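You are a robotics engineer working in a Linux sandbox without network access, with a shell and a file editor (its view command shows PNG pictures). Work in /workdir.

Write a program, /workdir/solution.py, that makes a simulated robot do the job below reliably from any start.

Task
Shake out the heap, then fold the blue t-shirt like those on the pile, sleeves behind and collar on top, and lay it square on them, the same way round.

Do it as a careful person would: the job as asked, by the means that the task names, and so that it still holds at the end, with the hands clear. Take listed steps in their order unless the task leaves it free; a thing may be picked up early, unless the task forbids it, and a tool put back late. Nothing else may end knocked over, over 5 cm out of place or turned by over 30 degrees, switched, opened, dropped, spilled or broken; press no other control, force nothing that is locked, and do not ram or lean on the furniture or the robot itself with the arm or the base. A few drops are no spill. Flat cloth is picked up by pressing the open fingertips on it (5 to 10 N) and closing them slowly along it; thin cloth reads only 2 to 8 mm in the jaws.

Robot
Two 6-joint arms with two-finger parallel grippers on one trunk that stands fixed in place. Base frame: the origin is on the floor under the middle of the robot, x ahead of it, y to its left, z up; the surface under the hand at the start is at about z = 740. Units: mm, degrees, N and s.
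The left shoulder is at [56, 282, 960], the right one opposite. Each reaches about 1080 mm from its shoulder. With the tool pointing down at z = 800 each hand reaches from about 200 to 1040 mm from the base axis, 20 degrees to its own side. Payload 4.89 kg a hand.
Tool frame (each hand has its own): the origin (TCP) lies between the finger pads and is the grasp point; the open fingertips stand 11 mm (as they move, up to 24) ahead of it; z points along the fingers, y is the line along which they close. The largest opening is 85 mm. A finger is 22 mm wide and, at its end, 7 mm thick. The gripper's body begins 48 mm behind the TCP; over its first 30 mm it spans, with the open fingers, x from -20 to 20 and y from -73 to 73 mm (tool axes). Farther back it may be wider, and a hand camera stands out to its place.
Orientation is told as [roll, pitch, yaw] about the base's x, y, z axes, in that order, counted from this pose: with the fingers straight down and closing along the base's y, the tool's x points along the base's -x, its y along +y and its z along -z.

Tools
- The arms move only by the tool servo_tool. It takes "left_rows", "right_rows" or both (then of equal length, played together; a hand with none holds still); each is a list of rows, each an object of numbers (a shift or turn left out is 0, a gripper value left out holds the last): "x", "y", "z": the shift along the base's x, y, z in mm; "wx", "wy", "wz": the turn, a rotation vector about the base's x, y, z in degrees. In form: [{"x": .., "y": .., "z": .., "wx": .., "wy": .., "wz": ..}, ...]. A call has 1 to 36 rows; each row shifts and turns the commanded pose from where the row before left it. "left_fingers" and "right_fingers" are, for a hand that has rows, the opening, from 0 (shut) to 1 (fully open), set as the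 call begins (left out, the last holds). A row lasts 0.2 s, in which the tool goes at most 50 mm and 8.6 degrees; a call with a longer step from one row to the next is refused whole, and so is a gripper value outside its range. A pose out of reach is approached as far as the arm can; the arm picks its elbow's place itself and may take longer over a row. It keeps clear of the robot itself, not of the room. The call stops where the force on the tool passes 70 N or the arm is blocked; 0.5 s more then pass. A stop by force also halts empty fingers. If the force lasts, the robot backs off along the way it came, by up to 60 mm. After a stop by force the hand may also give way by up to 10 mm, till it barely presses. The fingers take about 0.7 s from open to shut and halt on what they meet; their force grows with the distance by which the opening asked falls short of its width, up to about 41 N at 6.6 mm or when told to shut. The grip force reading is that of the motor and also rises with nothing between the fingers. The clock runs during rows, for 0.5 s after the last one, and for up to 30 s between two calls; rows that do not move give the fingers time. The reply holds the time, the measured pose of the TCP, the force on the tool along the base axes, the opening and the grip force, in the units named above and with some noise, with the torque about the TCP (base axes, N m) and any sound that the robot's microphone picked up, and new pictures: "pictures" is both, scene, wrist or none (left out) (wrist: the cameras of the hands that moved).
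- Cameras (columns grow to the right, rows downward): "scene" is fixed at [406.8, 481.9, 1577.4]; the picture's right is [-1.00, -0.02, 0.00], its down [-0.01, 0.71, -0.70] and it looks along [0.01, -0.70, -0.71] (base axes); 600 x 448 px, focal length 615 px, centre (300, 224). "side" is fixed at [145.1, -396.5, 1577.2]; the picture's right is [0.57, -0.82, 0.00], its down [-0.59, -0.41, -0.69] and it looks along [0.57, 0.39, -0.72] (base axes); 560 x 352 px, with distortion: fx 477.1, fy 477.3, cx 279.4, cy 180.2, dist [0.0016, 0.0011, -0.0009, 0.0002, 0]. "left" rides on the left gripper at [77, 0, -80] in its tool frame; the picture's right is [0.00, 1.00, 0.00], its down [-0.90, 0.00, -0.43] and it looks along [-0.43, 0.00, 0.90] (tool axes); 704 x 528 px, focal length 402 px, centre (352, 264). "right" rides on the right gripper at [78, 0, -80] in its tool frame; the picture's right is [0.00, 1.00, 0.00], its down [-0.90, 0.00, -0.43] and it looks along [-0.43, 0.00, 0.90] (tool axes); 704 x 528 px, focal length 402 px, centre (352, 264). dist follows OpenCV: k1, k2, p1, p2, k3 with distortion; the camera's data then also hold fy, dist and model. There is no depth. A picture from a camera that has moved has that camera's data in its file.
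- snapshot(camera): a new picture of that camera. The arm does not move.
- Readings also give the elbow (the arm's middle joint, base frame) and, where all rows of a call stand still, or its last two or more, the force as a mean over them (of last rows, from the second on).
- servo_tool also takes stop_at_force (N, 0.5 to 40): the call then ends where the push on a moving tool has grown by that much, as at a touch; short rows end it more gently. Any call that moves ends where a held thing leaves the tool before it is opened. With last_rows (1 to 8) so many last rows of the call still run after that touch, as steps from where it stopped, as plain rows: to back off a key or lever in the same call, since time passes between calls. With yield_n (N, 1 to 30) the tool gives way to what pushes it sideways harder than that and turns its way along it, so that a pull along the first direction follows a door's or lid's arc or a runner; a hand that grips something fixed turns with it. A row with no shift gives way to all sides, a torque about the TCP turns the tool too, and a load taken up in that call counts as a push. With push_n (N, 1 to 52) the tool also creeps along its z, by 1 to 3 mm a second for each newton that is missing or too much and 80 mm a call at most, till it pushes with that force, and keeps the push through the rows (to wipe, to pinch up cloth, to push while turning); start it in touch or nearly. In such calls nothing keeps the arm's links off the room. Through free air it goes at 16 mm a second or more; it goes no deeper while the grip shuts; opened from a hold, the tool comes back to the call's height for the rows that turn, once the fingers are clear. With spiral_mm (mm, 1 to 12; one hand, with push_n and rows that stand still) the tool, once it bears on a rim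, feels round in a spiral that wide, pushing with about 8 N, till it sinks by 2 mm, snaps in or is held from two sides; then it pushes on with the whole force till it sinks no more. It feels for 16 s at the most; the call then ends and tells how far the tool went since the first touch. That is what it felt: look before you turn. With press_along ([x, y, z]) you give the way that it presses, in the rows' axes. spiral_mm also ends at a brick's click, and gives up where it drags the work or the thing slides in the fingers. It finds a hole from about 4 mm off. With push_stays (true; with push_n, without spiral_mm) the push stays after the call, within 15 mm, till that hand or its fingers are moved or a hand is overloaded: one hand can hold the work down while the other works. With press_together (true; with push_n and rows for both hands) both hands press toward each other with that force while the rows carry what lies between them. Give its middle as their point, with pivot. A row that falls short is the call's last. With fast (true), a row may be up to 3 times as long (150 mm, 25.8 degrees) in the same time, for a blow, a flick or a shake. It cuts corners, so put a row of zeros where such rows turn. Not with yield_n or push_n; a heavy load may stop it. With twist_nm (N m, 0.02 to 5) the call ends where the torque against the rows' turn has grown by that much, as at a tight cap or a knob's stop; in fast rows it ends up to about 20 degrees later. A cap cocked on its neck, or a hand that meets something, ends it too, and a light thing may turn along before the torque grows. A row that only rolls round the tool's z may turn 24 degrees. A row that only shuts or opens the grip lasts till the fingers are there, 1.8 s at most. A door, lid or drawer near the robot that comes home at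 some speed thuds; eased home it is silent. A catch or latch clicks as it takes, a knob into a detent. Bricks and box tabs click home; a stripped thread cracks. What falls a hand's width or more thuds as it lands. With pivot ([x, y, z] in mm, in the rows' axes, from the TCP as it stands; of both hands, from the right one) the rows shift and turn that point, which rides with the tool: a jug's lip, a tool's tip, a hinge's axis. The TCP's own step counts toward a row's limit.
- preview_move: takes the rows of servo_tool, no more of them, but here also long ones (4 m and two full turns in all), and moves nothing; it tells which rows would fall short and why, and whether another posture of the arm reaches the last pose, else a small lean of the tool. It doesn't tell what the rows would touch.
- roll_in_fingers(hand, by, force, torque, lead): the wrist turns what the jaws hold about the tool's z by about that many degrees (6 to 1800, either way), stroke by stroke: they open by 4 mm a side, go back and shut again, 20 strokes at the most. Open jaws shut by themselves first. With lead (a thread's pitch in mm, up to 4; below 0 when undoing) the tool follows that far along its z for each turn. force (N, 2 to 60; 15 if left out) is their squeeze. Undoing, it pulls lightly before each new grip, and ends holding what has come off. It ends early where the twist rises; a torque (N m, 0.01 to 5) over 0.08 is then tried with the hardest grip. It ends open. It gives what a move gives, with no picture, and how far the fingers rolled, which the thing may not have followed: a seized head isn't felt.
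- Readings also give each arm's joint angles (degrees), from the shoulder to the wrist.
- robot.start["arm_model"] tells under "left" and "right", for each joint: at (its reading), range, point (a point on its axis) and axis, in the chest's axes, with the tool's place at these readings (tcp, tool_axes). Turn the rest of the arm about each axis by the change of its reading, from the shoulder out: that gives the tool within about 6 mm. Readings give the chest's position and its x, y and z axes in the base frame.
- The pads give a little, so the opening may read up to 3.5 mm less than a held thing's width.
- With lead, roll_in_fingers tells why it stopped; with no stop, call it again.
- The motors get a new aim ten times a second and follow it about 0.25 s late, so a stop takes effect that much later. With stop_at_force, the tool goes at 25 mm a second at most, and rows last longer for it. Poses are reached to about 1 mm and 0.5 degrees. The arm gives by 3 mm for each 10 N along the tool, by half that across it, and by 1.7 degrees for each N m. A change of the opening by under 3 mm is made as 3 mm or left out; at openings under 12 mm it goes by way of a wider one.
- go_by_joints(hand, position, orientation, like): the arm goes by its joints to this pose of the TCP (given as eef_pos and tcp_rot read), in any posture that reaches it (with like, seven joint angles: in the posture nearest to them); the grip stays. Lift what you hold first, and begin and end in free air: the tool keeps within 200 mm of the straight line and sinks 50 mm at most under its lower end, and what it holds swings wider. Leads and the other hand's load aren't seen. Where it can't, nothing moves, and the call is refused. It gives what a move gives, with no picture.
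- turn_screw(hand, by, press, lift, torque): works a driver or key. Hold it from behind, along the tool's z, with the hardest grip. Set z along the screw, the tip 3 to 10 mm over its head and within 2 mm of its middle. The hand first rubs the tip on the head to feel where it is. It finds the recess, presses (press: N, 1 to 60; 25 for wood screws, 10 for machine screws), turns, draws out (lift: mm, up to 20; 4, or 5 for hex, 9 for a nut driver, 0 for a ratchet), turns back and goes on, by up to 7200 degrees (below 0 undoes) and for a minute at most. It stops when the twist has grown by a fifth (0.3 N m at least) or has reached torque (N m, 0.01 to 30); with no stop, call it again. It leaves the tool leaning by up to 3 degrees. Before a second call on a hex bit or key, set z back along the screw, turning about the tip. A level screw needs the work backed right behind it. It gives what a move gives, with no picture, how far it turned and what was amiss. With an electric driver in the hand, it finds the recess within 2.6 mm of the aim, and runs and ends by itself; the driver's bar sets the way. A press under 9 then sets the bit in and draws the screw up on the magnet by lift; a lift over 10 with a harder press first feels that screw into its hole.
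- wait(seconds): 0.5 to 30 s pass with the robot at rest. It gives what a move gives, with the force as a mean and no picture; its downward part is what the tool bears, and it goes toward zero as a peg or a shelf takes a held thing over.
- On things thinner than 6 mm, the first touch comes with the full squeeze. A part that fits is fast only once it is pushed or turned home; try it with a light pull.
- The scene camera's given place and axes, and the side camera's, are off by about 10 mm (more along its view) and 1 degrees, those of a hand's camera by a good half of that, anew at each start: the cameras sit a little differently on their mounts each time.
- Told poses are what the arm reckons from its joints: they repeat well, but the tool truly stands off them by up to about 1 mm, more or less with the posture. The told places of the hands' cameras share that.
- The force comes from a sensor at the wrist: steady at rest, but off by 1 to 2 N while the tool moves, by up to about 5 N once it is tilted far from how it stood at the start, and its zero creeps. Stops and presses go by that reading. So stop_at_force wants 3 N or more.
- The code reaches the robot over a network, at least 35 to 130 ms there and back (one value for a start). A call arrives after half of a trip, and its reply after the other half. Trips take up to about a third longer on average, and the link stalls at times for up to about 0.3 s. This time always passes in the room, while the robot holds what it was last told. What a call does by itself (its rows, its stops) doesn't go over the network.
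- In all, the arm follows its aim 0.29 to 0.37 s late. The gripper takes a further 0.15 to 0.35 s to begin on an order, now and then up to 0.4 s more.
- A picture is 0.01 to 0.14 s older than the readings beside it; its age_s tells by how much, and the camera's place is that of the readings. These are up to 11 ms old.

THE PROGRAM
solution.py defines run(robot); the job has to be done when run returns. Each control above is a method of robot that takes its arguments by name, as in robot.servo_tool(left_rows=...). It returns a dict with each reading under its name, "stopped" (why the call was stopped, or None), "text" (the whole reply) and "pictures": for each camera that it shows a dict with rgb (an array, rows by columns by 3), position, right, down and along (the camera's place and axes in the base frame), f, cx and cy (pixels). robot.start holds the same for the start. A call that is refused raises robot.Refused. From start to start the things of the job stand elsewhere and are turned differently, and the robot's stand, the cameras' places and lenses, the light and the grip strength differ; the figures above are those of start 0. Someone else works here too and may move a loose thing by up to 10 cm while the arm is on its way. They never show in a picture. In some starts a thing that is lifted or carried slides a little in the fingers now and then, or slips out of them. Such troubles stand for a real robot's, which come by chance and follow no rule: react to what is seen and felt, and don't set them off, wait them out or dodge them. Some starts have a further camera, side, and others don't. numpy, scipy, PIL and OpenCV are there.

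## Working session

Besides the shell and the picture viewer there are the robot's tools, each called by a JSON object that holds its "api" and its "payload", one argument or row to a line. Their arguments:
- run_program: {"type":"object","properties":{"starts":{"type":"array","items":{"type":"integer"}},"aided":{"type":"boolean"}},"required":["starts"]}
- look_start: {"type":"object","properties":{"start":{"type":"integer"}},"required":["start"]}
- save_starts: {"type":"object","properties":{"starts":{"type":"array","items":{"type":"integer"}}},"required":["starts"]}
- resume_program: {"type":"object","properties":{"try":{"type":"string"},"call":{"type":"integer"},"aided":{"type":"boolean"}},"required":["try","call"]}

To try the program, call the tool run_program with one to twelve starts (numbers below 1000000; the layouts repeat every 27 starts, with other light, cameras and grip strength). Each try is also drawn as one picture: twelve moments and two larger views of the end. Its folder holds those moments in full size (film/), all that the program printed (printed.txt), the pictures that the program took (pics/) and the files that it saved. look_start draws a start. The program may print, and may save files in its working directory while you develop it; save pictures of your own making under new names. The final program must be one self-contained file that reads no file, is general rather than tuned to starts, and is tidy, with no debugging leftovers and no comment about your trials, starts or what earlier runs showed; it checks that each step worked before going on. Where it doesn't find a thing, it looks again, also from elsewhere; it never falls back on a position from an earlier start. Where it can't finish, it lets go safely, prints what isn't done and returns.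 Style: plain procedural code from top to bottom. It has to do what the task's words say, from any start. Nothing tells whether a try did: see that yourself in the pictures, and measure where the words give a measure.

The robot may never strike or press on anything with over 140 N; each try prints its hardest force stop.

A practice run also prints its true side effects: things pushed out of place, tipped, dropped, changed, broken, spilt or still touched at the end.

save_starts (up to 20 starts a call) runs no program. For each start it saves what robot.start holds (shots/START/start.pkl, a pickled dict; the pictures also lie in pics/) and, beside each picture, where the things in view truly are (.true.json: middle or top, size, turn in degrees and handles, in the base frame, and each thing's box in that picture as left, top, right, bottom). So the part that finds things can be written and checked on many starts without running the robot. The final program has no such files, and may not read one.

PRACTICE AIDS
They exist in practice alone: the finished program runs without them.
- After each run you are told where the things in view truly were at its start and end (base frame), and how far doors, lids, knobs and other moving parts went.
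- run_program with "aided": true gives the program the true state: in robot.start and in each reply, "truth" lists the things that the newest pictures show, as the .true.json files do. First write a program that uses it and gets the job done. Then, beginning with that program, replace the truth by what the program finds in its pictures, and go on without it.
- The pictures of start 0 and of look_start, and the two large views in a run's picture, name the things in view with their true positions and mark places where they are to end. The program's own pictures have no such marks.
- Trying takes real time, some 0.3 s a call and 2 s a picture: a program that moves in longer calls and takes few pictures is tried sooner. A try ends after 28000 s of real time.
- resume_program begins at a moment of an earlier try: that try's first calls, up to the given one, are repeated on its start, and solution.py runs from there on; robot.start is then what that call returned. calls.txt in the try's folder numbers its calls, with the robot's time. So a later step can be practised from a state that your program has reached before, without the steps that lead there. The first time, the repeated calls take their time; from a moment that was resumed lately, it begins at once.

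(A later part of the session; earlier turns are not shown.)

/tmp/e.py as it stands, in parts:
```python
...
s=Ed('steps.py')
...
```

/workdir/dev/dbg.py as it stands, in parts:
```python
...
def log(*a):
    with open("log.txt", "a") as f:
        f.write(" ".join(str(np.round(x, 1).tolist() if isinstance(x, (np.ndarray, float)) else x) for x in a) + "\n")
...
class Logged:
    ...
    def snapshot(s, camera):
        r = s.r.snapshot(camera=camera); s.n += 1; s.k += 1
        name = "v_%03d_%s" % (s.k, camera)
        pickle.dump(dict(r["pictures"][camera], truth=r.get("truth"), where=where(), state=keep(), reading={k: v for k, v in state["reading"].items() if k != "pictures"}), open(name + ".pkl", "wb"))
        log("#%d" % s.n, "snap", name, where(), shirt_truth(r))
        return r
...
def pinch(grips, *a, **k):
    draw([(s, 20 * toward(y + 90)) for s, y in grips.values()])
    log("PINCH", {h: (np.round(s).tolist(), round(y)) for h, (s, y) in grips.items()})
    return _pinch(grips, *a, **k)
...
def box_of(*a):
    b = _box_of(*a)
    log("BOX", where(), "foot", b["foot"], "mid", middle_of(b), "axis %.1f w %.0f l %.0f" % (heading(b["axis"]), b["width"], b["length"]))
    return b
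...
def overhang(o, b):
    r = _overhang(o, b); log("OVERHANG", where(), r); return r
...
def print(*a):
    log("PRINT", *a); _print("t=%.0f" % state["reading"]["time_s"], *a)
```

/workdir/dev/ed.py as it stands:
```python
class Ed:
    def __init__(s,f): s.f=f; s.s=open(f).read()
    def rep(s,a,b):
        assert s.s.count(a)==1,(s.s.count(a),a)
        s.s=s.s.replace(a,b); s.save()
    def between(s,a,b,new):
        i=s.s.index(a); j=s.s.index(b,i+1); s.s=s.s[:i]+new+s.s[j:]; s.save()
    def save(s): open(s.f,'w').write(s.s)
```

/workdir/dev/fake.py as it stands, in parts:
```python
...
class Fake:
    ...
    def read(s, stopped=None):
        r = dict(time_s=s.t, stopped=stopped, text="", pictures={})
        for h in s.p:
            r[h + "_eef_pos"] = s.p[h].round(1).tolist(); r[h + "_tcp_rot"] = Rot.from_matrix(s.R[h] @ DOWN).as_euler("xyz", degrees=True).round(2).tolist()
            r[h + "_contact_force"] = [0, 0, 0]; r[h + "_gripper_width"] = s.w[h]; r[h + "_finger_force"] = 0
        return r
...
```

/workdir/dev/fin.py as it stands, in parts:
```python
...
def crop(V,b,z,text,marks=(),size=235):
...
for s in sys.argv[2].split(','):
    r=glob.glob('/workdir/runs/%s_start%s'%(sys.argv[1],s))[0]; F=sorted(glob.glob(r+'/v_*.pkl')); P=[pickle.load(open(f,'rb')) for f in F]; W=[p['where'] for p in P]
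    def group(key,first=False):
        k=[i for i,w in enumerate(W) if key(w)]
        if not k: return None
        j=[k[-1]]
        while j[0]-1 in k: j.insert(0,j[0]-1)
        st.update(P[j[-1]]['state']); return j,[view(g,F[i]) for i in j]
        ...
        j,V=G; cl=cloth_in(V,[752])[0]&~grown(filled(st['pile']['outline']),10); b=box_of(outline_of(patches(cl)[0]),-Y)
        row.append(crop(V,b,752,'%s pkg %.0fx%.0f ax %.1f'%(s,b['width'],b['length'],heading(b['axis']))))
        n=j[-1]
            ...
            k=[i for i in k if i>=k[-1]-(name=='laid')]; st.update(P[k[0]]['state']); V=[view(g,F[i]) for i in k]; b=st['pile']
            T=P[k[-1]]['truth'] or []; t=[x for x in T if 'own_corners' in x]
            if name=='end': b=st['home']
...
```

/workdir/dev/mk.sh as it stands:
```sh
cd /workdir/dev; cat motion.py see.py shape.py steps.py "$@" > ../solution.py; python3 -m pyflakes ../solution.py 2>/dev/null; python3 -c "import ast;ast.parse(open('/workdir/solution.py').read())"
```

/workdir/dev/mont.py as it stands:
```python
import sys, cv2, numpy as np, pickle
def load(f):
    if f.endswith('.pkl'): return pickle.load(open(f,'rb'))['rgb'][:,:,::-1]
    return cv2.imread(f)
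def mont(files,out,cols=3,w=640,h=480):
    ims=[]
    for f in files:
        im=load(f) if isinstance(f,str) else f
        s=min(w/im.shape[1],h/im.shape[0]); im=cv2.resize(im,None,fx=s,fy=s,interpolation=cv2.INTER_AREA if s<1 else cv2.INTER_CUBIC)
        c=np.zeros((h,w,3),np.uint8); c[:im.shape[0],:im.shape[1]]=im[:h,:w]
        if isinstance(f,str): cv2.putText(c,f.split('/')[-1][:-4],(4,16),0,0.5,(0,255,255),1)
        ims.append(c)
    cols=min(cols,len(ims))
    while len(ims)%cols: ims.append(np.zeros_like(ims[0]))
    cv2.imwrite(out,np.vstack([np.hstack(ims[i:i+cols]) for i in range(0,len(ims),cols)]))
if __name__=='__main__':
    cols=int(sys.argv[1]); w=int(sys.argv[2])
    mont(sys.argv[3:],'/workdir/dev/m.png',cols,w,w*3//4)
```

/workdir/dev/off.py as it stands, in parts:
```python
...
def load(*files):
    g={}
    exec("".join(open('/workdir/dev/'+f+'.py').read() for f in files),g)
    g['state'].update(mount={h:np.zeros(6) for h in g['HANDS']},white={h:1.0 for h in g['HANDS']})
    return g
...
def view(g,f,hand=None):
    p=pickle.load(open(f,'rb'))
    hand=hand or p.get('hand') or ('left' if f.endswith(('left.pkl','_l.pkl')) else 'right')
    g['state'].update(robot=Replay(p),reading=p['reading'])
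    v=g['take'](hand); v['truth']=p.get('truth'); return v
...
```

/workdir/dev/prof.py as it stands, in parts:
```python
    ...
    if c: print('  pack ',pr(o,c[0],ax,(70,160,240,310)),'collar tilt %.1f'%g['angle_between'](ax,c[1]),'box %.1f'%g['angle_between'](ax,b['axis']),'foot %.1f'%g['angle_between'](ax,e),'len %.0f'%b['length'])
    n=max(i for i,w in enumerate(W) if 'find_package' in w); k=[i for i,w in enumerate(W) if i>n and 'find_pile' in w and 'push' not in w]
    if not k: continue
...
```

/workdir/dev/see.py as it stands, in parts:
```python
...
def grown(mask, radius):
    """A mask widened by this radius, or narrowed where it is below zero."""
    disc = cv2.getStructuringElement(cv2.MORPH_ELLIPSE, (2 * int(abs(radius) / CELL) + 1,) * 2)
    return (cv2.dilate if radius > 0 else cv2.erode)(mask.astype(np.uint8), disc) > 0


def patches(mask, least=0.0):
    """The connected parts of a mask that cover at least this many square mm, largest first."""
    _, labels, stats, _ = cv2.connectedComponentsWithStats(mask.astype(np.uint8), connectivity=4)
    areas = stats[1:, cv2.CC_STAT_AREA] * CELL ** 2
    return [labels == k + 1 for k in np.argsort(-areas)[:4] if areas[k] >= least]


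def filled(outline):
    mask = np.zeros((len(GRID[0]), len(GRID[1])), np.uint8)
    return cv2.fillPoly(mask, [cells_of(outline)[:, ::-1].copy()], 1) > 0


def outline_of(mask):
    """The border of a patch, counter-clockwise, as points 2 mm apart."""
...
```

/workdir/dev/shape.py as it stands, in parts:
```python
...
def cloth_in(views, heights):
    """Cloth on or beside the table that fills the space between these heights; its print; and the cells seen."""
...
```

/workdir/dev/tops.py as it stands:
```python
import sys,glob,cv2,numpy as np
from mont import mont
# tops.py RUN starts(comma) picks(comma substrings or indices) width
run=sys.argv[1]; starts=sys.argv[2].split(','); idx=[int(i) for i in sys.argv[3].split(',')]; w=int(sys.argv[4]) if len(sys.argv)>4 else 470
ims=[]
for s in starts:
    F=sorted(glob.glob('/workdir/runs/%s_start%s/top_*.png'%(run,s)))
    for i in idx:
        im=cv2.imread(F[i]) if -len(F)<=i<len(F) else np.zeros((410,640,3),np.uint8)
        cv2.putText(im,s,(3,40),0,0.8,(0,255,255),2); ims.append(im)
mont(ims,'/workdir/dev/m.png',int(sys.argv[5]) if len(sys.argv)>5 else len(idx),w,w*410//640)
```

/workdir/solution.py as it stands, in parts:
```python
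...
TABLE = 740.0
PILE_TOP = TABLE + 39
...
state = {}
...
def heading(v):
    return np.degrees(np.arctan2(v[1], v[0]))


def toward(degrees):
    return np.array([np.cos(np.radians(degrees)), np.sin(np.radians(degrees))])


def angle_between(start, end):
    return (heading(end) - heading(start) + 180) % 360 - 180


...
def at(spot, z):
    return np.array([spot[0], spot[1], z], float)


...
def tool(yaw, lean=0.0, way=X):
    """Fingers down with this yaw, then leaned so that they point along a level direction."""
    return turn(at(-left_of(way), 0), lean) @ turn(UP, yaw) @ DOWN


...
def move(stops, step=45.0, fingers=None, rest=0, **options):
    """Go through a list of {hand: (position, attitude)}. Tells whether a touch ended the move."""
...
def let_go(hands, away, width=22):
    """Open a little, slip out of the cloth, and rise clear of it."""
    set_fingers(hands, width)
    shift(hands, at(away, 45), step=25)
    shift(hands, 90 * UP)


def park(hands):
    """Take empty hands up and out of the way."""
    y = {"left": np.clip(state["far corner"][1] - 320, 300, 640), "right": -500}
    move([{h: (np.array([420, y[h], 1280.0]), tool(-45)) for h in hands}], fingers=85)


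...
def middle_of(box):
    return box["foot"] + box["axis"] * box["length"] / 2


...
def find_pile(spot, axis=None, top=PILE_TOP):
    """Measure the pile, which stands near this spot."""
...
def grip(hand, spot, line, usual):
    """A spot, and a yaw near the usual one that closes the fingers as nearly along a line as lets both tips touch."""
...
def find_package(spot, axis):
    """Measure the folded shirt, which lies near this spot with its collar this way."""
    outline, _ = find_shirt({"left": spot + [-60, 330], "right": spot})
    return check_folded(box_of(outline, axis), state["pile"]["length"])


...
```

```bash
cd /workdir/dev; cat > gp.py <<'EOF'
from off import *
import re, ast
from scipy.spatial.transform import Rotation
g=load('motion'); g['state']['far corner']=np.array([1e4,1e4])
N='hand wrist knuckle forearm elbow upper lens'.split()
for f in sorted(sum((glob.glob('/workdir/runs/%s*/log.txt'%a) for a in sys.argv[1].split(',')),[])):
    tag=''; P={}; last=None
    for l in open(f):
        if l.startswith('#'): tag=l.split(' t=')[0]
        if 'fell short' in l and 'side' not in l: print('    ^^^ short')
        m=re.match(r'     (left|right) (\[.*?\]) (\[.*?\]) F .* (\[.*?\])$',l.strip('\n'))
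        if m:
            p,r,j=(np.array(ast.literal_eval(m.group(k))) for k in (2,3,4))
            R=Rotation.from_euler('xyz',r,degrees=True).as_matrix()@g['DOWN']; P[m.group(1)]=g['posture'](m.group(1),p,R)
            if m.group(1)=='right':
                G=g['gaps'](P['left'][1],P['right'][1]); k=np.argsort(G)[:3]
                if G.min()<float(sys.argv[2]) and 'side_v' not in tag and 'pinch' not in tag: print(f[14:26],tag[-50:],['%s/%s %.0f'%(N[i//7],N[i%7],G[i]) for i in k],'span %.0f %.0f'%(P['left'][0],P['right'][0]))
EOF
python3 gp.py 034,035,036 135
```

```text
034_start10/ #100 fold_hem/fold_over ['lens/hand 112', 'knuckle/hand 146', 'wrist/hand 146'] span 798 306
034_start10/ #101 fold_hem/fold_over/let_go/set_fingers ['lens/hand 111', 'knuckle/hand 147', 'wrist/hand 147'] span 798 305
034_start10/ #102 fold_hem/fold_over/let_go/shift ['lens/hand 116', 'knuckle/hand 163', 'wrist/hand 164'] span 797 301
034_start10/ #103 fold_hem/fold_over/let_go/shift ['lens/hand 114', 'wrist/hand 163', 'knuckle/hand 163'] span 799 338
034_start10/ #126 stack/lay_package ['hand/lens 116', 'hand/hand 188', 'lens/lens 193'] span 562 789
034_start10/ #127 stack/lay_package ['hand/lens 127', 'wrist/lens 185', 'knuckle/lens 191'] span 577 794
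034_start10/ #128 stack/lay_package ['hand/lens 113', 'wrist/hand 132', 'wrist/wrist 133'] span 211 662
034_start10/ #129 stack/lay_package/let_go/set_fingers ['hand/lens 113', 'wrist/hand 132', 'wrist/wrist 134'] span 208 662
034_start10/ #130 stack/lay_package/let_go/shift ['hand/lens 114', 'upper/wrist 127', 'upper/hand 129'] span 215 653
034_start17/ #102 stack/find_package/find_shirt/look ['hand/hand 122', 'wrist/hand 136', 'knuckle/hand 171'] span 624 700
034_start22/ #100 fold_hem/fold_over ['wrist/wrist 114', 'hand/wrist 115', 'hand/knuckle 121'] span 730 388
034_start22/ #101 fold_hem/fold_over/let_go/set_fingers ['wrist/wrist 115', 'hand/wrist 115', 'hand/knuckle 121'] span 730 388
034_start22/ #102 fold_hem/fold_over/let_go/shift ['wrist/wrist 116', 'hand/wrist 116', 'hand/forearm 117'] span 750 396
034_start22/ #103 fold_hem/fold_over/let_go/shift ['hand/forearm 114', 'wrist/wrist 122', 'hand/wrist 122'] span 755 433
034_start22/ #126 stack/lay_package ['hand/lens 112', 'hand/hand 185', 'lens/lens 189'] span 556 692
034_start22/ #127 stack/lay_package ['hand/lens 114', 'hand/hand 187', 'lens/lens 191'] span 560 723
034_start22/ #128 stack/lay_package ['hand/lens 113', 'hand/hand 186', 'lens/lens 189'] span 216 451
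034_start22/ #129 stack/lay_package/let_go/set_fingers ['hand/lens 115', 'hand/hand 188', 'lens/lens 191'] span 217 451
034_start22/ #130 stack/lay_package/let_go/shift ['hand/lens 113', 'hand/hand 185', 'lens/lens 188'] span 210 430
034_start22/ #131 stack/lay_package/let_go/shift ['hand/lens 115', 'hand/hand 187', 'lens/lens 190'] span 267 443
034_start4/l #100 fold_hem/fold_over ['lens/hand 114', 'wrist/hand 153', 'knuckle/hand 153'] span 798 360
034_start4/l #101 fold_hem/fold_over/let_go/set_fingers ['lens/hand 113', 'wrist/hand 152', 'knuckle/hand 152'] span 799 363
034_start4/l #102 fold_hem/fold_over/let_go/shift ['lens/hand 114', 'knuckle/hand 163', 'wrist/hand 163'] span 799 358
034_start4/l #103 fold_hem/fold_over/let_go/shift ['lens/hand 115', 'knuckle/hand 168', 'wrist/hand 168'] span 798 383
034_start4/l #126 stack/lay_package ['hand/lens 115', 'hand/hand 188', 'lens/lens 192'] span 614 789
034_start4/l #127 stack/lay_package ['hand/lens 120', 'wrist/lens 190', 'hand/hand 192'] span 618 793
034_start4/l #128 stack/lay_package ['hand/lens 112', 'hand/hand 186', 'lens/lens 189'] span 216 601
034_start4/l #129 stack/lay_package/let_go/set_fingers ['hand/lens 113', 'hand/hand 187', 'lens/lens 190'] span 216 602
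034_start4/l #130 stack/lay_package/let_go/shift ['hand/lens 115', 'wrist/hand 170', 'wrist/wrist 171'] span 213 580
034_start4/l #131 stack/lay_package/let_go/shift ['hand/lens 114', 'wrist/hand 170', 'wrist/wrist 170'] span 260 593
035_start1/l #106 fold_and_stack/fold_hem/fold_over ['hand/wrist 127', 'wrist/wrist 127', 'hand/lens 134'] span 798 436
035_start1/l ld_and_stack/fold_hem/fold_over/let_go/set_fingers ['hand/wrist 126', 'wrist/wrist 127', 'hand/lens 133'] span 798 436
035_start1/l #133 fold_and_stack/stack/lay_package ['hand/lens 115', 'hand/hand 187', 'lens/lens 192'] span 608 646
035_start1/l #134 fold_and_stack/stack/lay_package ['hand/lens 114', 'hand/hand 188', 'lens/lens 191'] span 586 680
035_start1/l #135 fold_and_stack/stack/lay_package ['hand/lens 113', 'hand/hand 186', 'lens/lens 189'] span 228 384
035_start1/l old_and_stack/stack/lay_package/let_go/set_fingers ['hand/lens 114', 'hand/hand 187', 'lens/lens 190'] span 228 383
035_start1/l #137 fold_and_stack/stack/lay_package/let_go/shift ['hand/lens 114', 'hand/hand 187', 'wrist/lens 190'] span 229 356
035_start1/l #138 fold_and_stack/stack/lay_package/let_go/shift ['hand/lens 114', 'hand/hand 187', 'wrist/lens 189'] span 275 374
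035_start17/ #26 fold_and_stack/lift_by_tip/park ['hand/lens 113', 'hand/hand 165', 'wrist/lens 177'] span 524 796
035_start18/ #133 fold_and_stack/stack/lay_package ['hand/lens 113', 'hand/hand 186', 'lens/lens 190'] span 659 792
035_start18/ #134 fold_and_stack/stack/lay_package ['hand/lens 115', 'hand/hand 189', 'wrist/lens 190'] span 661 796
035_start18/ #135 fold_and_stack/stack/lay_package ['hand/lens 114', 'hand/hand 188', 'lens/lens 191'] span 266 584
035_start18/ old_and_stack/stack/lay_package/let_go/set_fingers ['hand/lens 114', 'hand/hand 187', 'lens/lens 191'] span 265 584
035_start18/ #137 fold_and_stack/stack/lay_package/let_go/shift ['hand/lens 114', 'hand/hand 188', 'lens/lens 191'] span 229 560
035_start18/ #138 fold_and_stack/stack/lay_package/let_go/shift ['hand/lens 114', 'hand/hand 187', 'lens/lens 190'] span 261 574
035_start22/ #106 fold_and_stack/fold_hem/fold_over ['hand/wrist 115', 'wrist/wrist 115', 'hand/knuckle 119'] span 740 392
035_start22/ ld_and_stack/fold_hem/fold_over/let_go/set_fingers ['hand/wrist 115', 'wrist/wrist 115', 'hand/knuckle 119'] span 740 392
035_start22/ 108 fold_and_stack/fold_hem/fold_over/let_go/shift ['hand/forearm 113', 'hand/wrist 118', 'wrist/wrist 118'] span 759 403
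035_start22/ 109 fold_and_stack/fold_hem/fold_over/let_go/shift ['hand/forearm 113', 'wrist/forearm 123', 'wrist/wrist 127'] span 761 442
035_start22/ #133 fold_and_stack/stack/lay_package ['hand/lens 114', 'hand/hand 188', 'lens/lens 191'] span 565 726
035_start22/ #134 fold_and_stack/stack/lay_package ['hand/lens 113', 'hand/hand 186', 'lens/lens 189'] span 227 447
035_start22/ old_and_stack/stack/lay_package/let_go/set_fingers ['hand/lens 113', 'hand/hand 186', 'lens/lens 189'] span 225 447
035_start22/ #136 fold_and_stack/stack/lay_package/let_go/shift ['hand/lens 114', 'hand/hand 186', 'lens/lens 189'] span 229 425
035_start22/ #137 fold_and_stack/stack/lay_package/let_go/shift ['hand/lens 114', 'hand/hand 185', 'lens/lens 189'] span 286 440
035_start4/l #106 fold_and_stack/fold_hem/fold_over ['lens/hand 113', 'wrist/hand 168', 'knuckle/hand 168'] span 798 351
035_start4/l ld_and_stack/fold_hem/fold_over/let_go/set_fingers ['lens/hand 114', 'wrist/hand 168', 'knuckle/hand 168'] span 799 351
035_start4/l 108 fold_and_stack/fold_hem/fold_over/let_go/shift ['lens/hand 114', 'wrist/hand 173', 'knuckle/hand 174'] span 798 351
035_start4/l 109 fold_and_stack/fold_hem/fold_over/let_go/shift ['lens/hand 114', 'wrist/hand 176', 'knuckle/hand 177'] span 798 380
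035_start4/l #133 fold_and_stack/stack/lay_package ['hand/lens 115', 'hand/hand 187', 'lens/lens 192'] span 616 792
035_start4/l #134 fold_and_stack/stack/lay_package ['hand/lens 118', 'wrist/lens 190', 'hand/hand 191'] span 620 796
035_start4/l #135 fold_and_stack/stack/lay_package ['hand/lens 113', 'knuckle/hand 185', 'knuckle/wrist 185'] span 228 605
035_start4/l old_and_stack/stack/lay_package/let_go/set_fingers ['hand/lens 113', 'knuckle/hand 185', 'knuckle/wrist 185'] span 229 605
035_start4/l #137 fold_and_stack/stack/lay_package/let_go/shift ['hand/lens 116', 'wrist/hand 166', 'wrist/wrist 167'] span 228 584
035_start4/l #138 fold_and_stack/stack/lay_package/let_go/shift ['hand/lens 115', 'wrist/hand 165', 'wrist/wrist 166'] span 276 598
035_start7/l #26 fold_and_stack/lift_by_tip/park ['hand/lens 112', 'hand/hand 138', 'wrist/lens 165'] span 513 789
035_start7/l #33 fold_and_stack/lift_by_tip ['hand/hand 117', 'hand/wrist 129', 'lens/hand 145'] span 513 786
035_start7/l #34 put_down/set_fingers ['hand/hand 122', 'hand/wrist 135', 'lens/hand 149'] span 515 787
035_start7/l #35 put_down/shift ['hand/hand 123', 'hand/wrist 135', 'lens/hand 150'] span 515 787
035_start7/l #36 put_down/park ['hand/hand 116', 'hand/wrist 129', 'lens/hand 150'] span 559 787
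035_start7/l #37 put_down ['hand/hand 116', 'hand/wrist 129', 'hand/knuckle 150'] span 559 787
036_start27/ #106 fold_and_stack/fold_hem/fold_over ['hand/wrist 111', 'wrist/wrist 111', 'hand/forearm 112'] span 793 429
036_start27/ ld_and_stack/fold_hem/fold_over/let_go/set_fingers ['hand/forearm 112', 'hand/wrist 112', 'wrist/wrist 112'] span 794 429
036_start27/ 108 fold_and_stack/fold_hem/fold_over/let_go/shift ['hand/forearm 117', 'wrist/wrist 119', 'hand/wrist 120'] span 797 443
036_start27/ 109 fold_and_stack/fold_hem/fold_over/let_go/shift ['hand/forearm 112', 'wrist/forearm 122', 'hand/wrist 124'] span 799 473
036_start27/ #133 fold_and_stack/stack/lay_package ['hand/lens 114', 'hand/hand 188', 'lens/lens 191'] span 603 690
036_start27/ #134 fold_and_stack/stack/lay_package ['hand/lens 113', 'wrist/hand 183', 'wrist/wrist 184'] span 225 471
036_start27/ old_and_stack/stack/lay_package/let_go/set_fingers ['hand/lens 113', 'wrist/hand 182', 'wrist/wrist 183'] span 227 470
036_start27/ #136 fold_and_stack/stack/lay_package/let_go/shift ['hand/lens 115', 'wrist/hand 172', 'wrist/wrist 173'] span 226 466
036_start27/ #137 fold_and_stack/stack/lay_package/let_go/shift ['hand/lens 115', 'wrist/hand 172', 'wrist/wrist 173'] span 278 485
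036_start35/ #106 fold_and_stack/fold_hem/fold_over ['lens/hand 122', 'wrist/hand 127', 'wrist/wrist 127'] span 778 379
036_start35/ ld_and_stack/fold_hem/fold_over/let_go/set_fingers ['lens/hand 122', 'wrist/hand 127', 'wrist/wrist 127'] span 778 379
036_start35/ 108 fold_and_stack/fold_hem/fold_over/let_go/shift ['lens/hand 124', 'wrist/hand 129', 'wrist/wrist 129'] span 793 379
036_start35/ 109 fold_and_stack/fold_hem/fold_over/let_go/shift ['lens/hand 119', 'wrist/hand 126', 'wrist/wrist 126'] span 797 410
036_start35/ #133 fold_and_stack/stack/lay_package ['hand/lens 134', 'wrist/lens 183', 'knuckle/lens 186'] span 593 797
036_start35/ #134 fold_and_stack/stack/lay_package ['hand/lens 114', 'wrist/hand 124', 'wrist/wrist 125'] span 224 698
036_start35/ old_and_stack/stack/lay_package/let_go/set_fingers ['hand/lens 114', 'wrist/hand 125', 'wrist/wrist 126'] span 224 698
036_start35/ #136 fold_and_stack/stack/lay_package/let_go/shift ['hand/lens 115', 'upper/wrist 124', 'upper/knuckle 125'] span 225 694
    ^^^ short
036_start44/ #106 fold_and_stack/fold_hem/fold_over ['lens/hand 123', 'wrist/hand 128', 'wrist/wrist 128'] span 704 352
036_start44/ ld_and_stack/fold_hem/fold_over/let_go/set_fingers ['lens/hand 123', 'wrist/hand 129', 'wrist/wrist 129'] span 704 352
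036_start44/ 108 fold_and_stack/fold_hem/fold_over/let_go/shift ['lens/hand 124', 'wrist/hand 132', 'wrist/wrist 132'] span 720 350
036_start44/ 109 fold_and_stack/fold_hem/fold_over/let_go/shift ['lens/hand 124', 'wrist/hand 131', 'wrist/wrist 131'] span 739 383
036_start44/ #133 fold_and_stack/stack/lay_package ['hand/lens 134', 'wrist/lens 186', 'knuckle/lens 190'] span 512 797
036_start44/ #134 fold_and_stack/stack/lay_package ['hand/lens 118', 'upper/wrist 124', 'upper/hand 128'] span 226 665
036_start44/ old_and_stack/stack/lay_package/let_go/set_fingers ['hand/lens 118', 'upper/wrist 124', 'upper/hand 128'] span 225 665
036_start44/ #136 fold_and_stack/stack/lay_package/let_go/shift ['hand/lens 115', 'upper/wrist 122', 'upper/hand 128'] span 225 663
    ^^^ short
036_start49/ #106 fold_and_stack/fold_hem/fold_over ['hand/wrist 113', 'wrist/wrist 113', 'wrist/knuckle 121'] span 726 381
036_start49/ ld_and_stack/fold_hem/fold_over/let_go/set_fingers ['hand/wrist 112', 'wrist/wrist 113', 'wrist/knuckle 121'] span 726 381
036_start49/ 108 fold_and_stack/fold_hem/fold_over/let_go/shift ['hand/wrist 113', 'wrist/wrist 113', 'hand/forearm 118'] span 745 388
036_start49/ 109 fold_and_stack/fold_hem/fold_over/let_go/shift ['hand/forearm 113', 'hand/wrist 119', 'wrist/wrist 119'] span 753 425
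036_start49/ #133 fold_and_stack/stack/lay_package ['hand/lens 116', 'hand/hand 190', 'lens/lens 193'] span 566 726
036_start49/ #134 fold_and_stack/stack/lay_package ['hand/lens 113', 'hand/hand 185', 'lens/lens 188'] span 228 451
036_start49/ old_and_stack/stack/lay_package/let_go/set_fingers ['hand/lens 113', 'hand/hand 186', 'lens/lens 189'] span 228 451
036_start49/ #136 fold_and_stack/stack/lay_package/let_go/shift ['hand/lens 114', 'hand/hand 185', 'lens/lens 188'] span 227 427
036_start49/ #137 fold_and_stack/stack/lay_package/let_go/shift ['hand/lens 114', 'hand/hand 186', 'lens/lens 189'] span 283 442
036_start53/ #133 fold_and_stack/stack/lay_package ['upper/wrist 109', 'upper/knuckle 109', 'hand/lens 136'] span 230 774
    ^^^ short
036_start53/ 134 fold_and_stack/start_over/put_down/set_fingers ['upper/wrist 108', 'upper/knuckle 109', 'hand/lens 135'] span 232 775
036_start53/ #135 fold_and_stack/start_over/put_down/shift ['upper/wrist 115', 'upper/knuckle 116', 'wrist/lens 156'] span 232 799
```

```bash
cd /workdir/dev; cat > res.py <<'EOF'
"""res.py RUNDIR CALL body.py: build a solution.py that restores the program's state as of that call and runs body()"""
import sys,re,pickle,base64,subprocess
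run,call,body=sys.argv[1],int(sys.argv[2]),sys.argv[3]
name=None
for l in open('/workdir/runs/%s/log.txt'%run):
    m=re.match(r'#(\d+) snap (\S+)',l)
    if m:
        name=m.group(2)
        if int(m.group(1))>=call: break
st=pickle.load(open('/workdir/runs/%s/%s.pkl'%(run,name),'rb'))['state']
open('_r.py','w').write('''
import base64
def run(robot):
    state.clear(); state.update(pickle.loads(base64.b64decode(%r)))
    state.update(robot=Logged(robot), reading=robot.start); state.setdefault("stacking", False)
    try: body()
    except Trouble as t: print("TROUBLE", t)
def shot(name, cam="scene"):
    cv2.imwrite(name + ".png", np.uint8(state["robot"].r.snapshot(camera=cam)["pictures"][cam]["rgb"][..., ::-1]))
'''%base64.b64encode(pickle.dumps(st)))
subprocess.run(['sh','mk.sh','dbg.py','_r.py',body]); print('state of',name)
EOF
grep -n "^#1[01][0-9] \|^#12[0-9] " ../runs/036_start53/log.txt | cut -c1-120
cat > b1.py <<'EOF'
def body():
    package = find_package(np.array([590.0, 80.0]), -Y)
    pile = state["pile"] = find_pile(middle_of(state["pile"]), state["pile"]["axis"])
    park(["right"])
    front, edge = -package["axis"], package["foot"] + 8 * package["axis"]
    pinch({"left": grip("left", edge, front, heading(front) - 90)}, width=56, push=12, top=TABLE + 20, least=2.6)
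    foot, axis = pile["foot"], pile["axis"]
    def one(spot, face, z, lean=0): return {"left": (at(spot, z), tool(heading(face) - 90, lean, face))}
    stops = [one(edge - back * front, front, TABLE + z) for back, z in ((5, 75), (100, 245), (210, 430))]
    move(stops, step=35); shot("h0"); stops = []
    for share in (1 / 3, 2 / 3, 1):
        spot = (1 - share) * (edge - 210 * front) + share * (foot + 250 * axis)
        face = toward(heading(front) + share * angle_between(front, axis))
        stops.append(one(spot, face, PILE_TOP + 400, 30 * share))
    move(stops, step=35); shot("h1")
    stops = ((327, 390, 45), (327, 340, 45), (200, 210, 42))
    move([one(foot + ahead * axis, axis, PILE_TOP + z, lean) for ahead, z, lean in stops], step=30); shot("h2")
    stops = ((67, 78, 40), (7, 36, 40))
    move([one(foot + ahead * axis, axis, PILE_TOP + z, lean) for ahead, z, lean in stops], step=30); shot("h3")
    let_go(["left"], -50 * axis)
    overhang(find_pile(middle_of(pile), pile["axis"], PILE_TOP + 12)["outline"], pile); shot("h4"); shot("h5", "left")
EOF
```

```text
254:#100 snap v_030_left fold_and_stack/fold_hem/pinch/pinch/check_unmoved [([[573.0, 580.0, 755.0], [679.0, 571.0, 753.
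255:#101 fold_and_stack/fold_hem/pinch/pinch t=207.1 real=1017 
258:#102 fold_and_stack/fold_hem/pinch/pinch/touch_down/shift t=209.5 real=1024 STOP stopped in row 2 (left hand): the f
261:#103 fold_and_stack/fold_hem/pinch/pinch/set_fingers t=211.6 real=1038 
264:#104 fold_and_stack/fold_hem/pinch/pinch/shift t=213.1 real=1048 
267:#105 fold_and_stack/fold_hem/fold_over t=218.1 real=1089 
270:#106 fold_and_stack/fold_hem/fold_over/let_go/set_fingers t=219.6 real=1100 
273:#107 fold_and_stack/fold_hem/fold_over/let_go/shift t=220.8 real=1106 
276:#108 fold_and_stack/fold_hem/fold_over/let_go/shift t=221.8 real=1107 
279:#109 fold_and_stack/stack/find_package/find_shirt/look t=225.9 real=1109 
282:#110 snap v_031_left fold_and_stack/stack/find_package/find_shirt/look [([[542.0, 198.0, 756.0], [576.0, 40.0, 780.0
283:#111 snap v_032_right fold_and_stack/stack/find_package/find_shirt/look [([[542.0, 198.0, 756.0], [576.0, 40.0, 780.
287:#112 fold_and_stack/stack/find_pile/look t=230.5 real=1112 
290:#113 snap v_033_left fold_and_stack/stack/find_pile/look [([[542.0, 198.0, 756.0], [576.0, 40.0, 780.0], [520.0, 40.
293:#114 fold_and_stack/stack/draw_pile t=234.4 real=1116 
296:#115 fold_and_stack/stack/draw_pile/touch_down/shift t=236.2 real=1117 STOP stopped in row 1 (left hand): the force 
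299:#116 fold_and_stack/stack/draw_pile/set_fingers t=237.3 real=1118 
302:#117 fold_and_stack/stack/draw_pile/shift t=244.4 real=1126 
305:#118 fold_and_stack/stack/draw_pile/shift t=245.7 real=1127 
308:#119 fold_and_stack/stack/draw_pile/find_pile/look t=248.4 real=1128 
311:#120 snap v_034_left fold_and_stack/stack/draw_pile/find_pile/look [([[542.0, 198.0, 756.0], [576.0, 40.0, 780.0], [
314:#121 stack/lay_package/find_package/find_shirt/look t=250.7 real=1131 
317:#122 snap v_035_left fold_and_stack/stack/lay_package/find_package/find_shirt/look [([[542.0, 198.0, 756.0], [576.0,
318:#123 snap v_036_right fold_and_stack/stack/lay_package/find_package/find_shirt/look [([[542.0, 198.0, 756.0], [576.0
323:#124 fold_and_stack/stack/lay_package/pinch/pinch t=254.7 real=1135 
326:#125 snap v_037_left fold_and_stack/stack/lay_package/pinch/pinch/check_unmoved [([[542.0, 198.0, 756.0], [576.0, 40
327:#126 snap v_038_right fold_and_stack/stack/lay_package/pinch/pinch/check_unmoved [([[542.0, 198.0, 756.0], [576.0, 4
328:#127 fold_and_stack/stack/lay_package/pinch/pinch t=256.3 real=1140 
331:#128 fold_and_stack/stack/lay_package/pinch/pinch/touch_down/shift t=258.6 real=1159 STOP stopped in row 2 (left han
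334:#129 fold_and_stack/stack/lay_package/pinch/pinch/touch_down/shift t=260.8 real=1179 STOP stopped in row 2 (right ha
```

```bash
cd /workdir/dev; python3 res.py 036_start53 110 b1.py
```

```text
state of v_031_left
```

{"api": "resume_program", "payload": {
  "try": "036_start53",
  "call": 108,
  "aided": true
}}

```text
start 53: the program ran to its end; ended at 241 s after 8 calls; force stops 0; side effects: none; picture: runs/037_start53/film.png
truly, at the start (base frame, mm): blue t-shirt middle [566.0, 408.0, 784.0], its own corners (two of the hem, then the upper outer ends) [[472.0, 406.0, 744.0], [578.0, 426.0, 742.0], [477.0, 286.0, 752.0], [502.0, 473.0, 741.0]], the middle of its top edge [675.0, 368.0, 744.0], 12% lying open
truly, at the end (base frame, mm): blue t-shirt middle [584.0, 109.0, 755.0], its own corners (two of the hem, then the upper outer ends) [[542.0, 198.0, 756.0], [576.0, 40.0, 780.0], [520.0, 40.0, 763.0], [666.0, 36.0, 745.0]], the middle of its top edge [582.0, -81.0, 742.0], 26% lying open
t=241 TROUBLE the cloth has been moved
```

```bash
cd /workdir/dev; python3 - <<'EOF'
from ed import Ed
e=Ed('b1.py'); l=e.s.split('\n'); l[1],l[2]=l[2],l[1]; e.s='\n'.join(l); e.save()
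EOF
python3 res.py 036_start53 110 b1.py
```

```text
state of v_031_left
```

{"api": "resume_program", "payload": {
  "try": "036_start53",
  "call": 108,
  "aided": true
}}

```text
start 53: the program ran to its end; ended at 275 s after 27 calls; force stops 0; side effects: none; picture: runs/038_start53/film.png
truly, at the start (base frame, mm): blue t-shirt middle [566.0, 408.0, 784.0], its own corners (two of the hem, then the upper outer ends) [[472.0, 406.0, 744.0], [578.0, 426.0, 742.0], [477.0, 286.0, 752.0], [502.0, 473.0, 741.0]], the middle of its top edge [675.0, 368.0, 744.0], 12% lying open
truly, at the end (base frame, mm): blue t-shirt middle [572.0, 934.0, 802.0], its own corners (two of the hem, then the upper outer ends) [[556.0, 986.0, 816.0], [668.0, 910.0, 783.0], [767.0, 870.0, 779.0], [655.0, 892.0, 815.0]], the middle of its top edge [695.0, 926.0, 781.0], 23% lying open
```

```bash
cd /workdir/dev; cat mont.py; python3 -c "
from mont import mont; import cv2,glob
r=sorted(glob.glob('/workdir/runs/*_start53'))[-1]; print(r)
mont([cv2.imread(f) for f in sorted(glob.glob(r+'/h?.png'))],'m.png',3,600,448)"
```

```text
import sys, cv2, numpy as np, pickle
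def load(f):
    if f.endswith('.pkl'): return pickle.load(open(f,'rb'))['rgb'][:,:,::-1]
    return cv2.imread(f)
def mont(files,out,cols=3,w=640,h=480):
    ims=[]
    for f in files:
        im=load(f) if isinstance(f,str) else f
        s=min(w/im.shape[1],h/im.shape[0]); im=cv2.resize(im,None,fx=s,fy=s,interpolation=cv2.INTER_AREA if s<1 else cv2.INTER_CUBIC)
        c=np.zeros((h,w,3),np.uint8); c[:im.shape[0],:im.shape[1]]=im[:h,:w]
        if isinstance(f,str): cv2.putText(c,f.split('/')[-1][:-4],(4,16),0,0.5,(0,255,255),1)
        ims.append(c)
    cols=min(cols,len(ims))
    while len(ims)%cols: ims.append(np.zeros_like(ims[0]))
    cv2.imwrite(out,np.vstack([np.hstack(ims[i:i+cols]) for i in range(0,len(ims),cols)]))
if __name__=='__main__':
    cols=int(sys.argv[1]); w=int(sys.argv[2])
    mont(sys.argv[3:],'/workdir/dev/m.png',cols,w,w*3//4)
/workdir/runs/038_start53
```

View /workdir/dev/m.png

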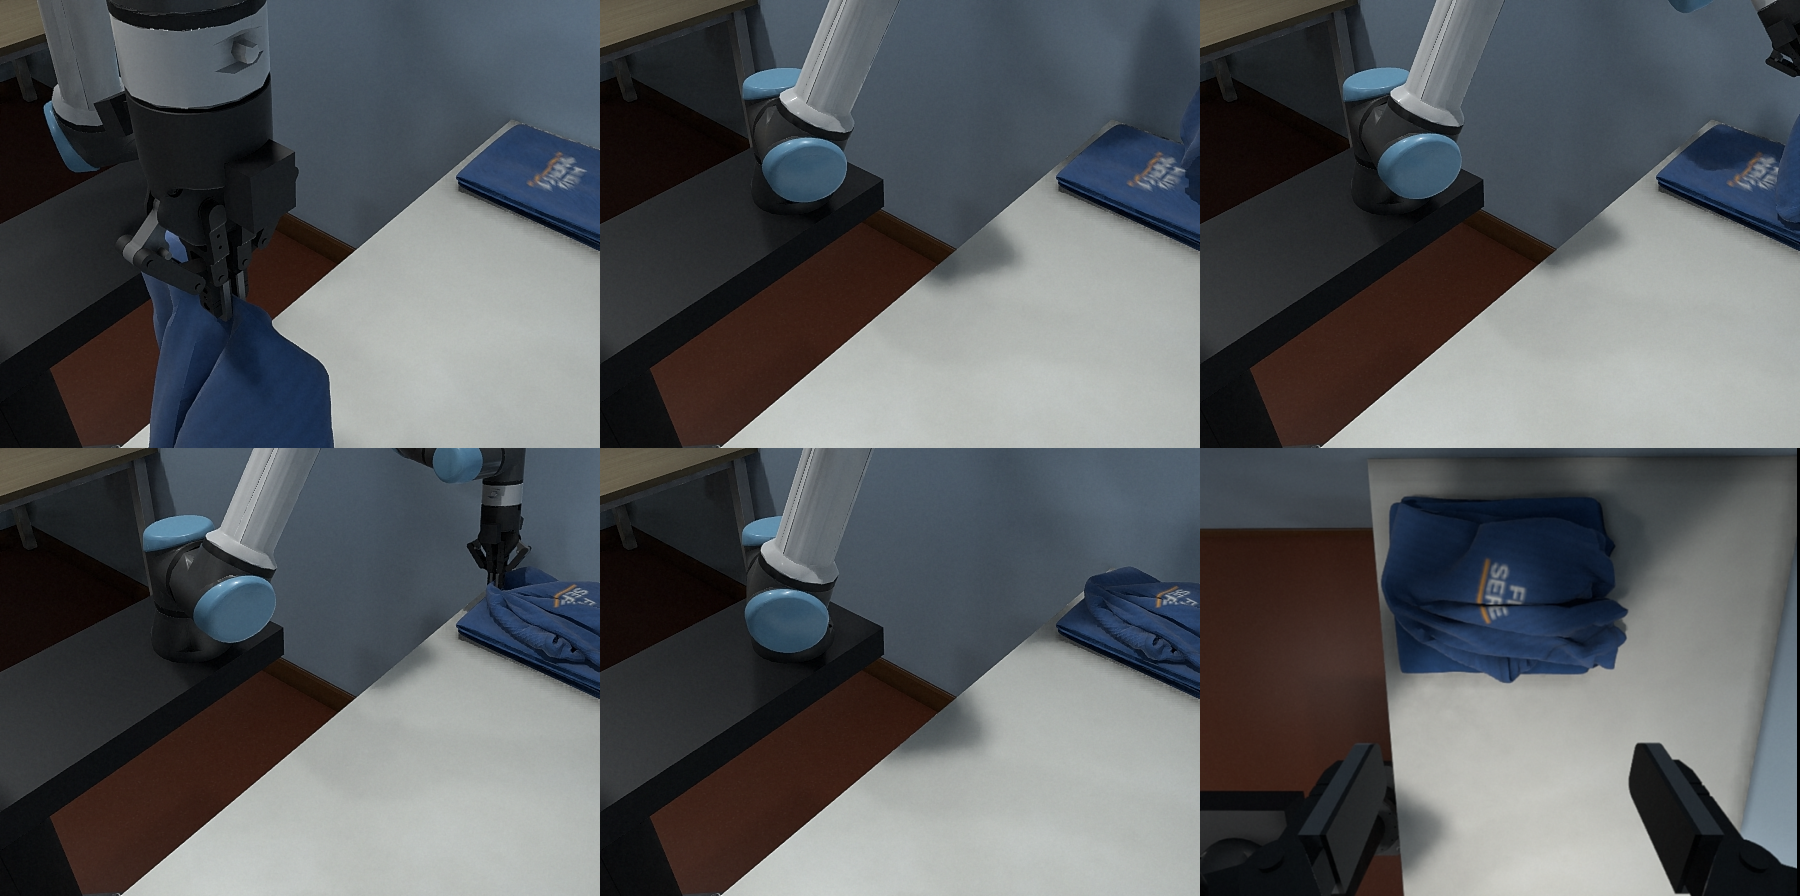

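```bash
cd /workdir/dev; cat > fin2.py <<'EOF'
"""fin2.py RUNDIRS...: for each lay, the package before and the stack after, with rectangles"""
from off import *
src=open('fin.py').read(); exec(src[src.index("g=load"):src.index("ims=[]")])
ims=[]
for r in sys.argv[1:]:
  for r in sorted(glob.glob('/workdir/runs/'+r)):
    F=sorted(glob.glob(r+'/v_*.pkl')); P=[pickle.load(open(f,'rb')) for f in F]; W=[p['where'] for p in P]; s=r.split('/')[-1].replace('start','')
    for n in [i for i in range(len(W)-1) if 'lay_package' in W[i] and 'check_un' in W[i] and 'lay_package' not in W[i+1]]:
        j=[i for i in range(max(n-5,0),n) if 'find_package' in W[i]][-2:]
        st.update(P[j[-1]]['state']); V=[view(g,F[i]) for i in j]
        cl=cloth_in(V,[752])[0]&~grown(filled(st['pile']['outline']),10); o=outline_of(patches(cl)[0]); b=box_of(o,-Y)
        if b['width']>b['length']: b=box_of(o,X)
        ims.append(crop(V,b,752,'%s pkg %.0fx%.0f ax %.1f'%(s,b['width'],b['length'],heading(b['axis']))))
        k=n+1; st.update(P[k]['state']); b=st['pile']; t=[x for x in P[k]['truth'] or [] if 'own_corners' in x]
        ims.append(crop([view(g,F[k])],b,793,'%s laid top %s'%(s,t[0]['top_z'] if t else ''),t[0]['corners']+[t[0]['neck']] if t else ()))
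mont(ims,'/workdir/dev/m.png',6 if len(ims)>4 else 4,320,376)
EOF
python3 fin2.py 036_start27 036_start49 036_start44 036_start35
```

```text
(no output)
```

View /workdir/dev/m.png

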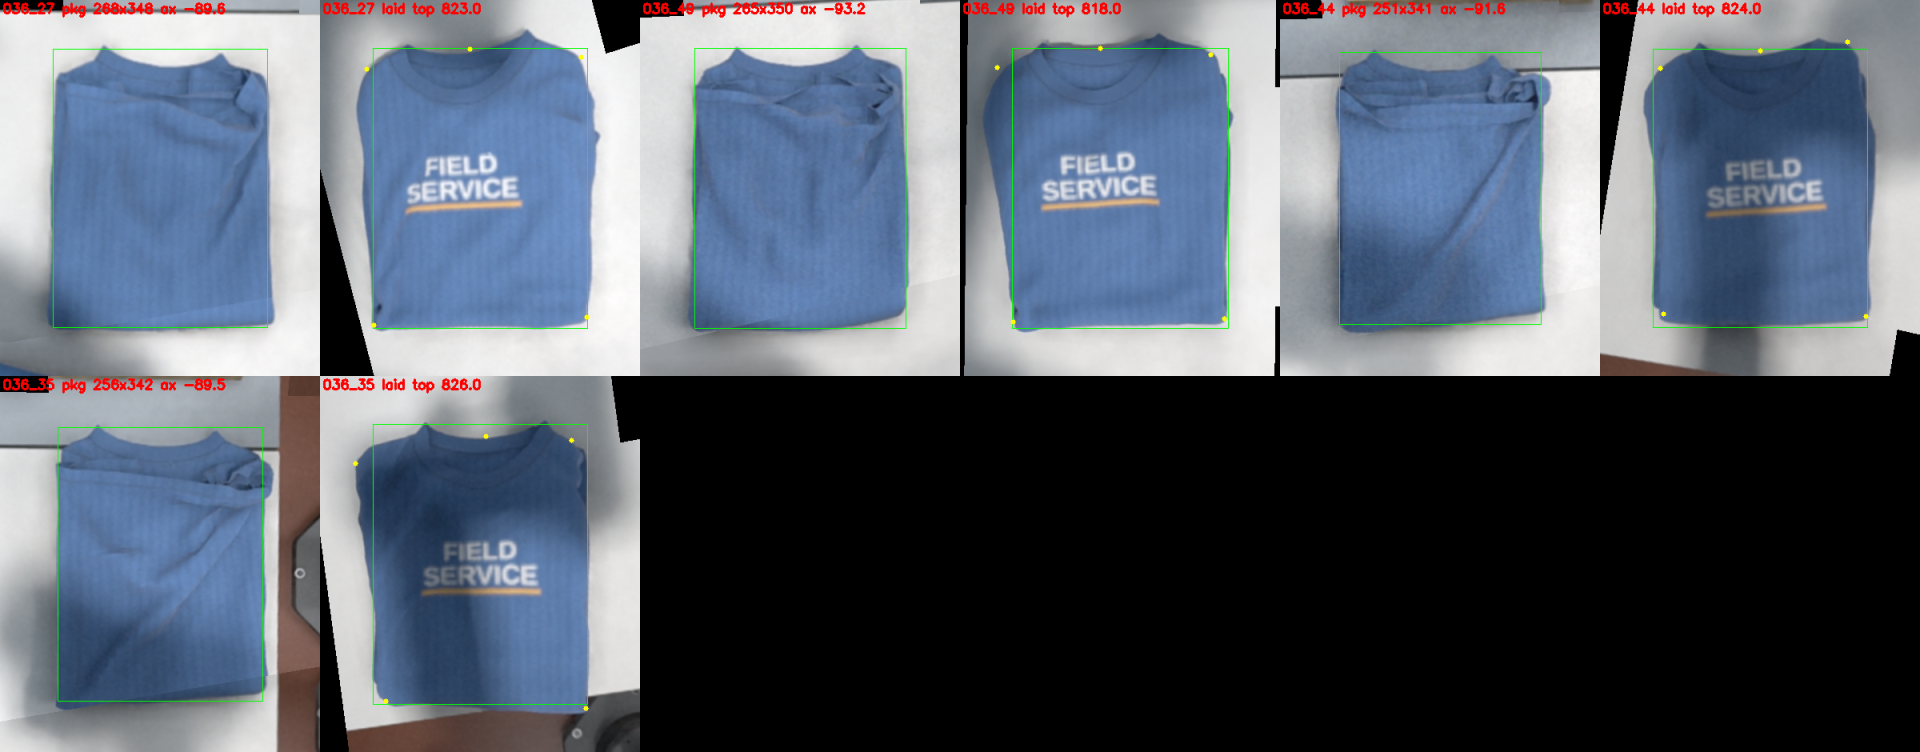

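```bash
cd /workdir/dev; sed -i "s/k=\[i for i,w in enumerate(W) if i>n and 'find_pile' in w and 'push' not in w\]/k=[i for i,w in enumerate(W) if i>n and 'lay_package' not in w][:1]/" prof.py; python3 prof.py 036; python3 tops.py 036 27,49,44,35 3,4,5 620
```

```text
036_start27
  down  -132/206  -134/350  -132/234  -133/233  -132/232  collar tilt -2.4 line -132
  strip -129/132  -132/132  -132/134  -131/141  -128/135  collar tilt -2.4 box -0.8 len 679
  pack  -133/133  -135/137  -136/134  -140/140  collar tilt -3.1 box 0.7 foot 2.7 len 349
  laid  -140/153  -140/144  -137/139  -134/134  collar [11. 16.] 6.6 foot 3
036_start34
  down  -134/217  -130/351  -131/221  -130/208  -131/198  collar tilt 1.0 line -131
  strip -131/123  -127/125  -126/130  -123/141  -120/146  collar tilt -0.7 box -2.3 len 673
  pack  -128/126  -121/133  -116/139  -112/152  collar tilt -3.9 box -4.8 foot -3.5 len 370
  laid  -133/135  -133/132  -130/131  -133/134  collar [-5.  1.] 0.3 foot 5
036_start35
  down  -134/240  -131/367  -130/235  -132/234  -131/240  collar tilt -4.1 line -131
  strip -130/119  -124/126  -118/136  -117/141  -112/150  collar tilt -4.6 box -2.2 len 682
  pack  -143/124  -133/125  -131/127  -133/127  collar tilt -3.1 box -0.6 foot 4.3 len 343
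  laid  -132/154  -134/142  -132/130  -133/133  collar [-0. -5.] 1.5 foot -4
036_start44
  down  -124/262  -122/369  -120/252  -119/253  -124/260  collar tilt -4.4 line -121
  strip -120/118  -118/128  -112/138  -105/141  -108/149  collar tilt -5.7 box -2.1 len 682
  pack  -134/123  -130/124  -126/127  -127/129  collar tilt -4.4 box -2.2 foot 5.1 len 340
  laid  -131/143  -141/131  -135/129  -135/133  collar [8. 1.] 2.4 foot 5
036_start49
  down  -128/226  -131/350  -127/226  -131/225  -128/226  collar tilt 0.6 line -129
  strip -128/127  -132/133  -129/136  -129/143  -126/138  collar tilt 0.5 box -0.9 len 681
  pack  -127/129  -128/138  -126/142  -119/150  collar tilt -1.5 box -2.8 foot 0.1 len 351
  laid  -132/169  -135/159  -131/144  -131/137  collar [10. 24.] 4.5 foot 6
036_start53
  down  -133/224  -130/358  -129/225  -130/220  -131/217  collar tilt -1.6 line -130
  strip -127/116  -126/122  -122/132  -117/143  -113/150  collar tilt -2.6 box -2.7 len 676
  pack  -124/119  -121/129  -117/135  -122/134  collar tilt -4.6 box -2.3 foot -0.8 len 363
  laid   278/544   279/540   278/544     -     collar [ 58. 411.] -0.1 foot 69
```

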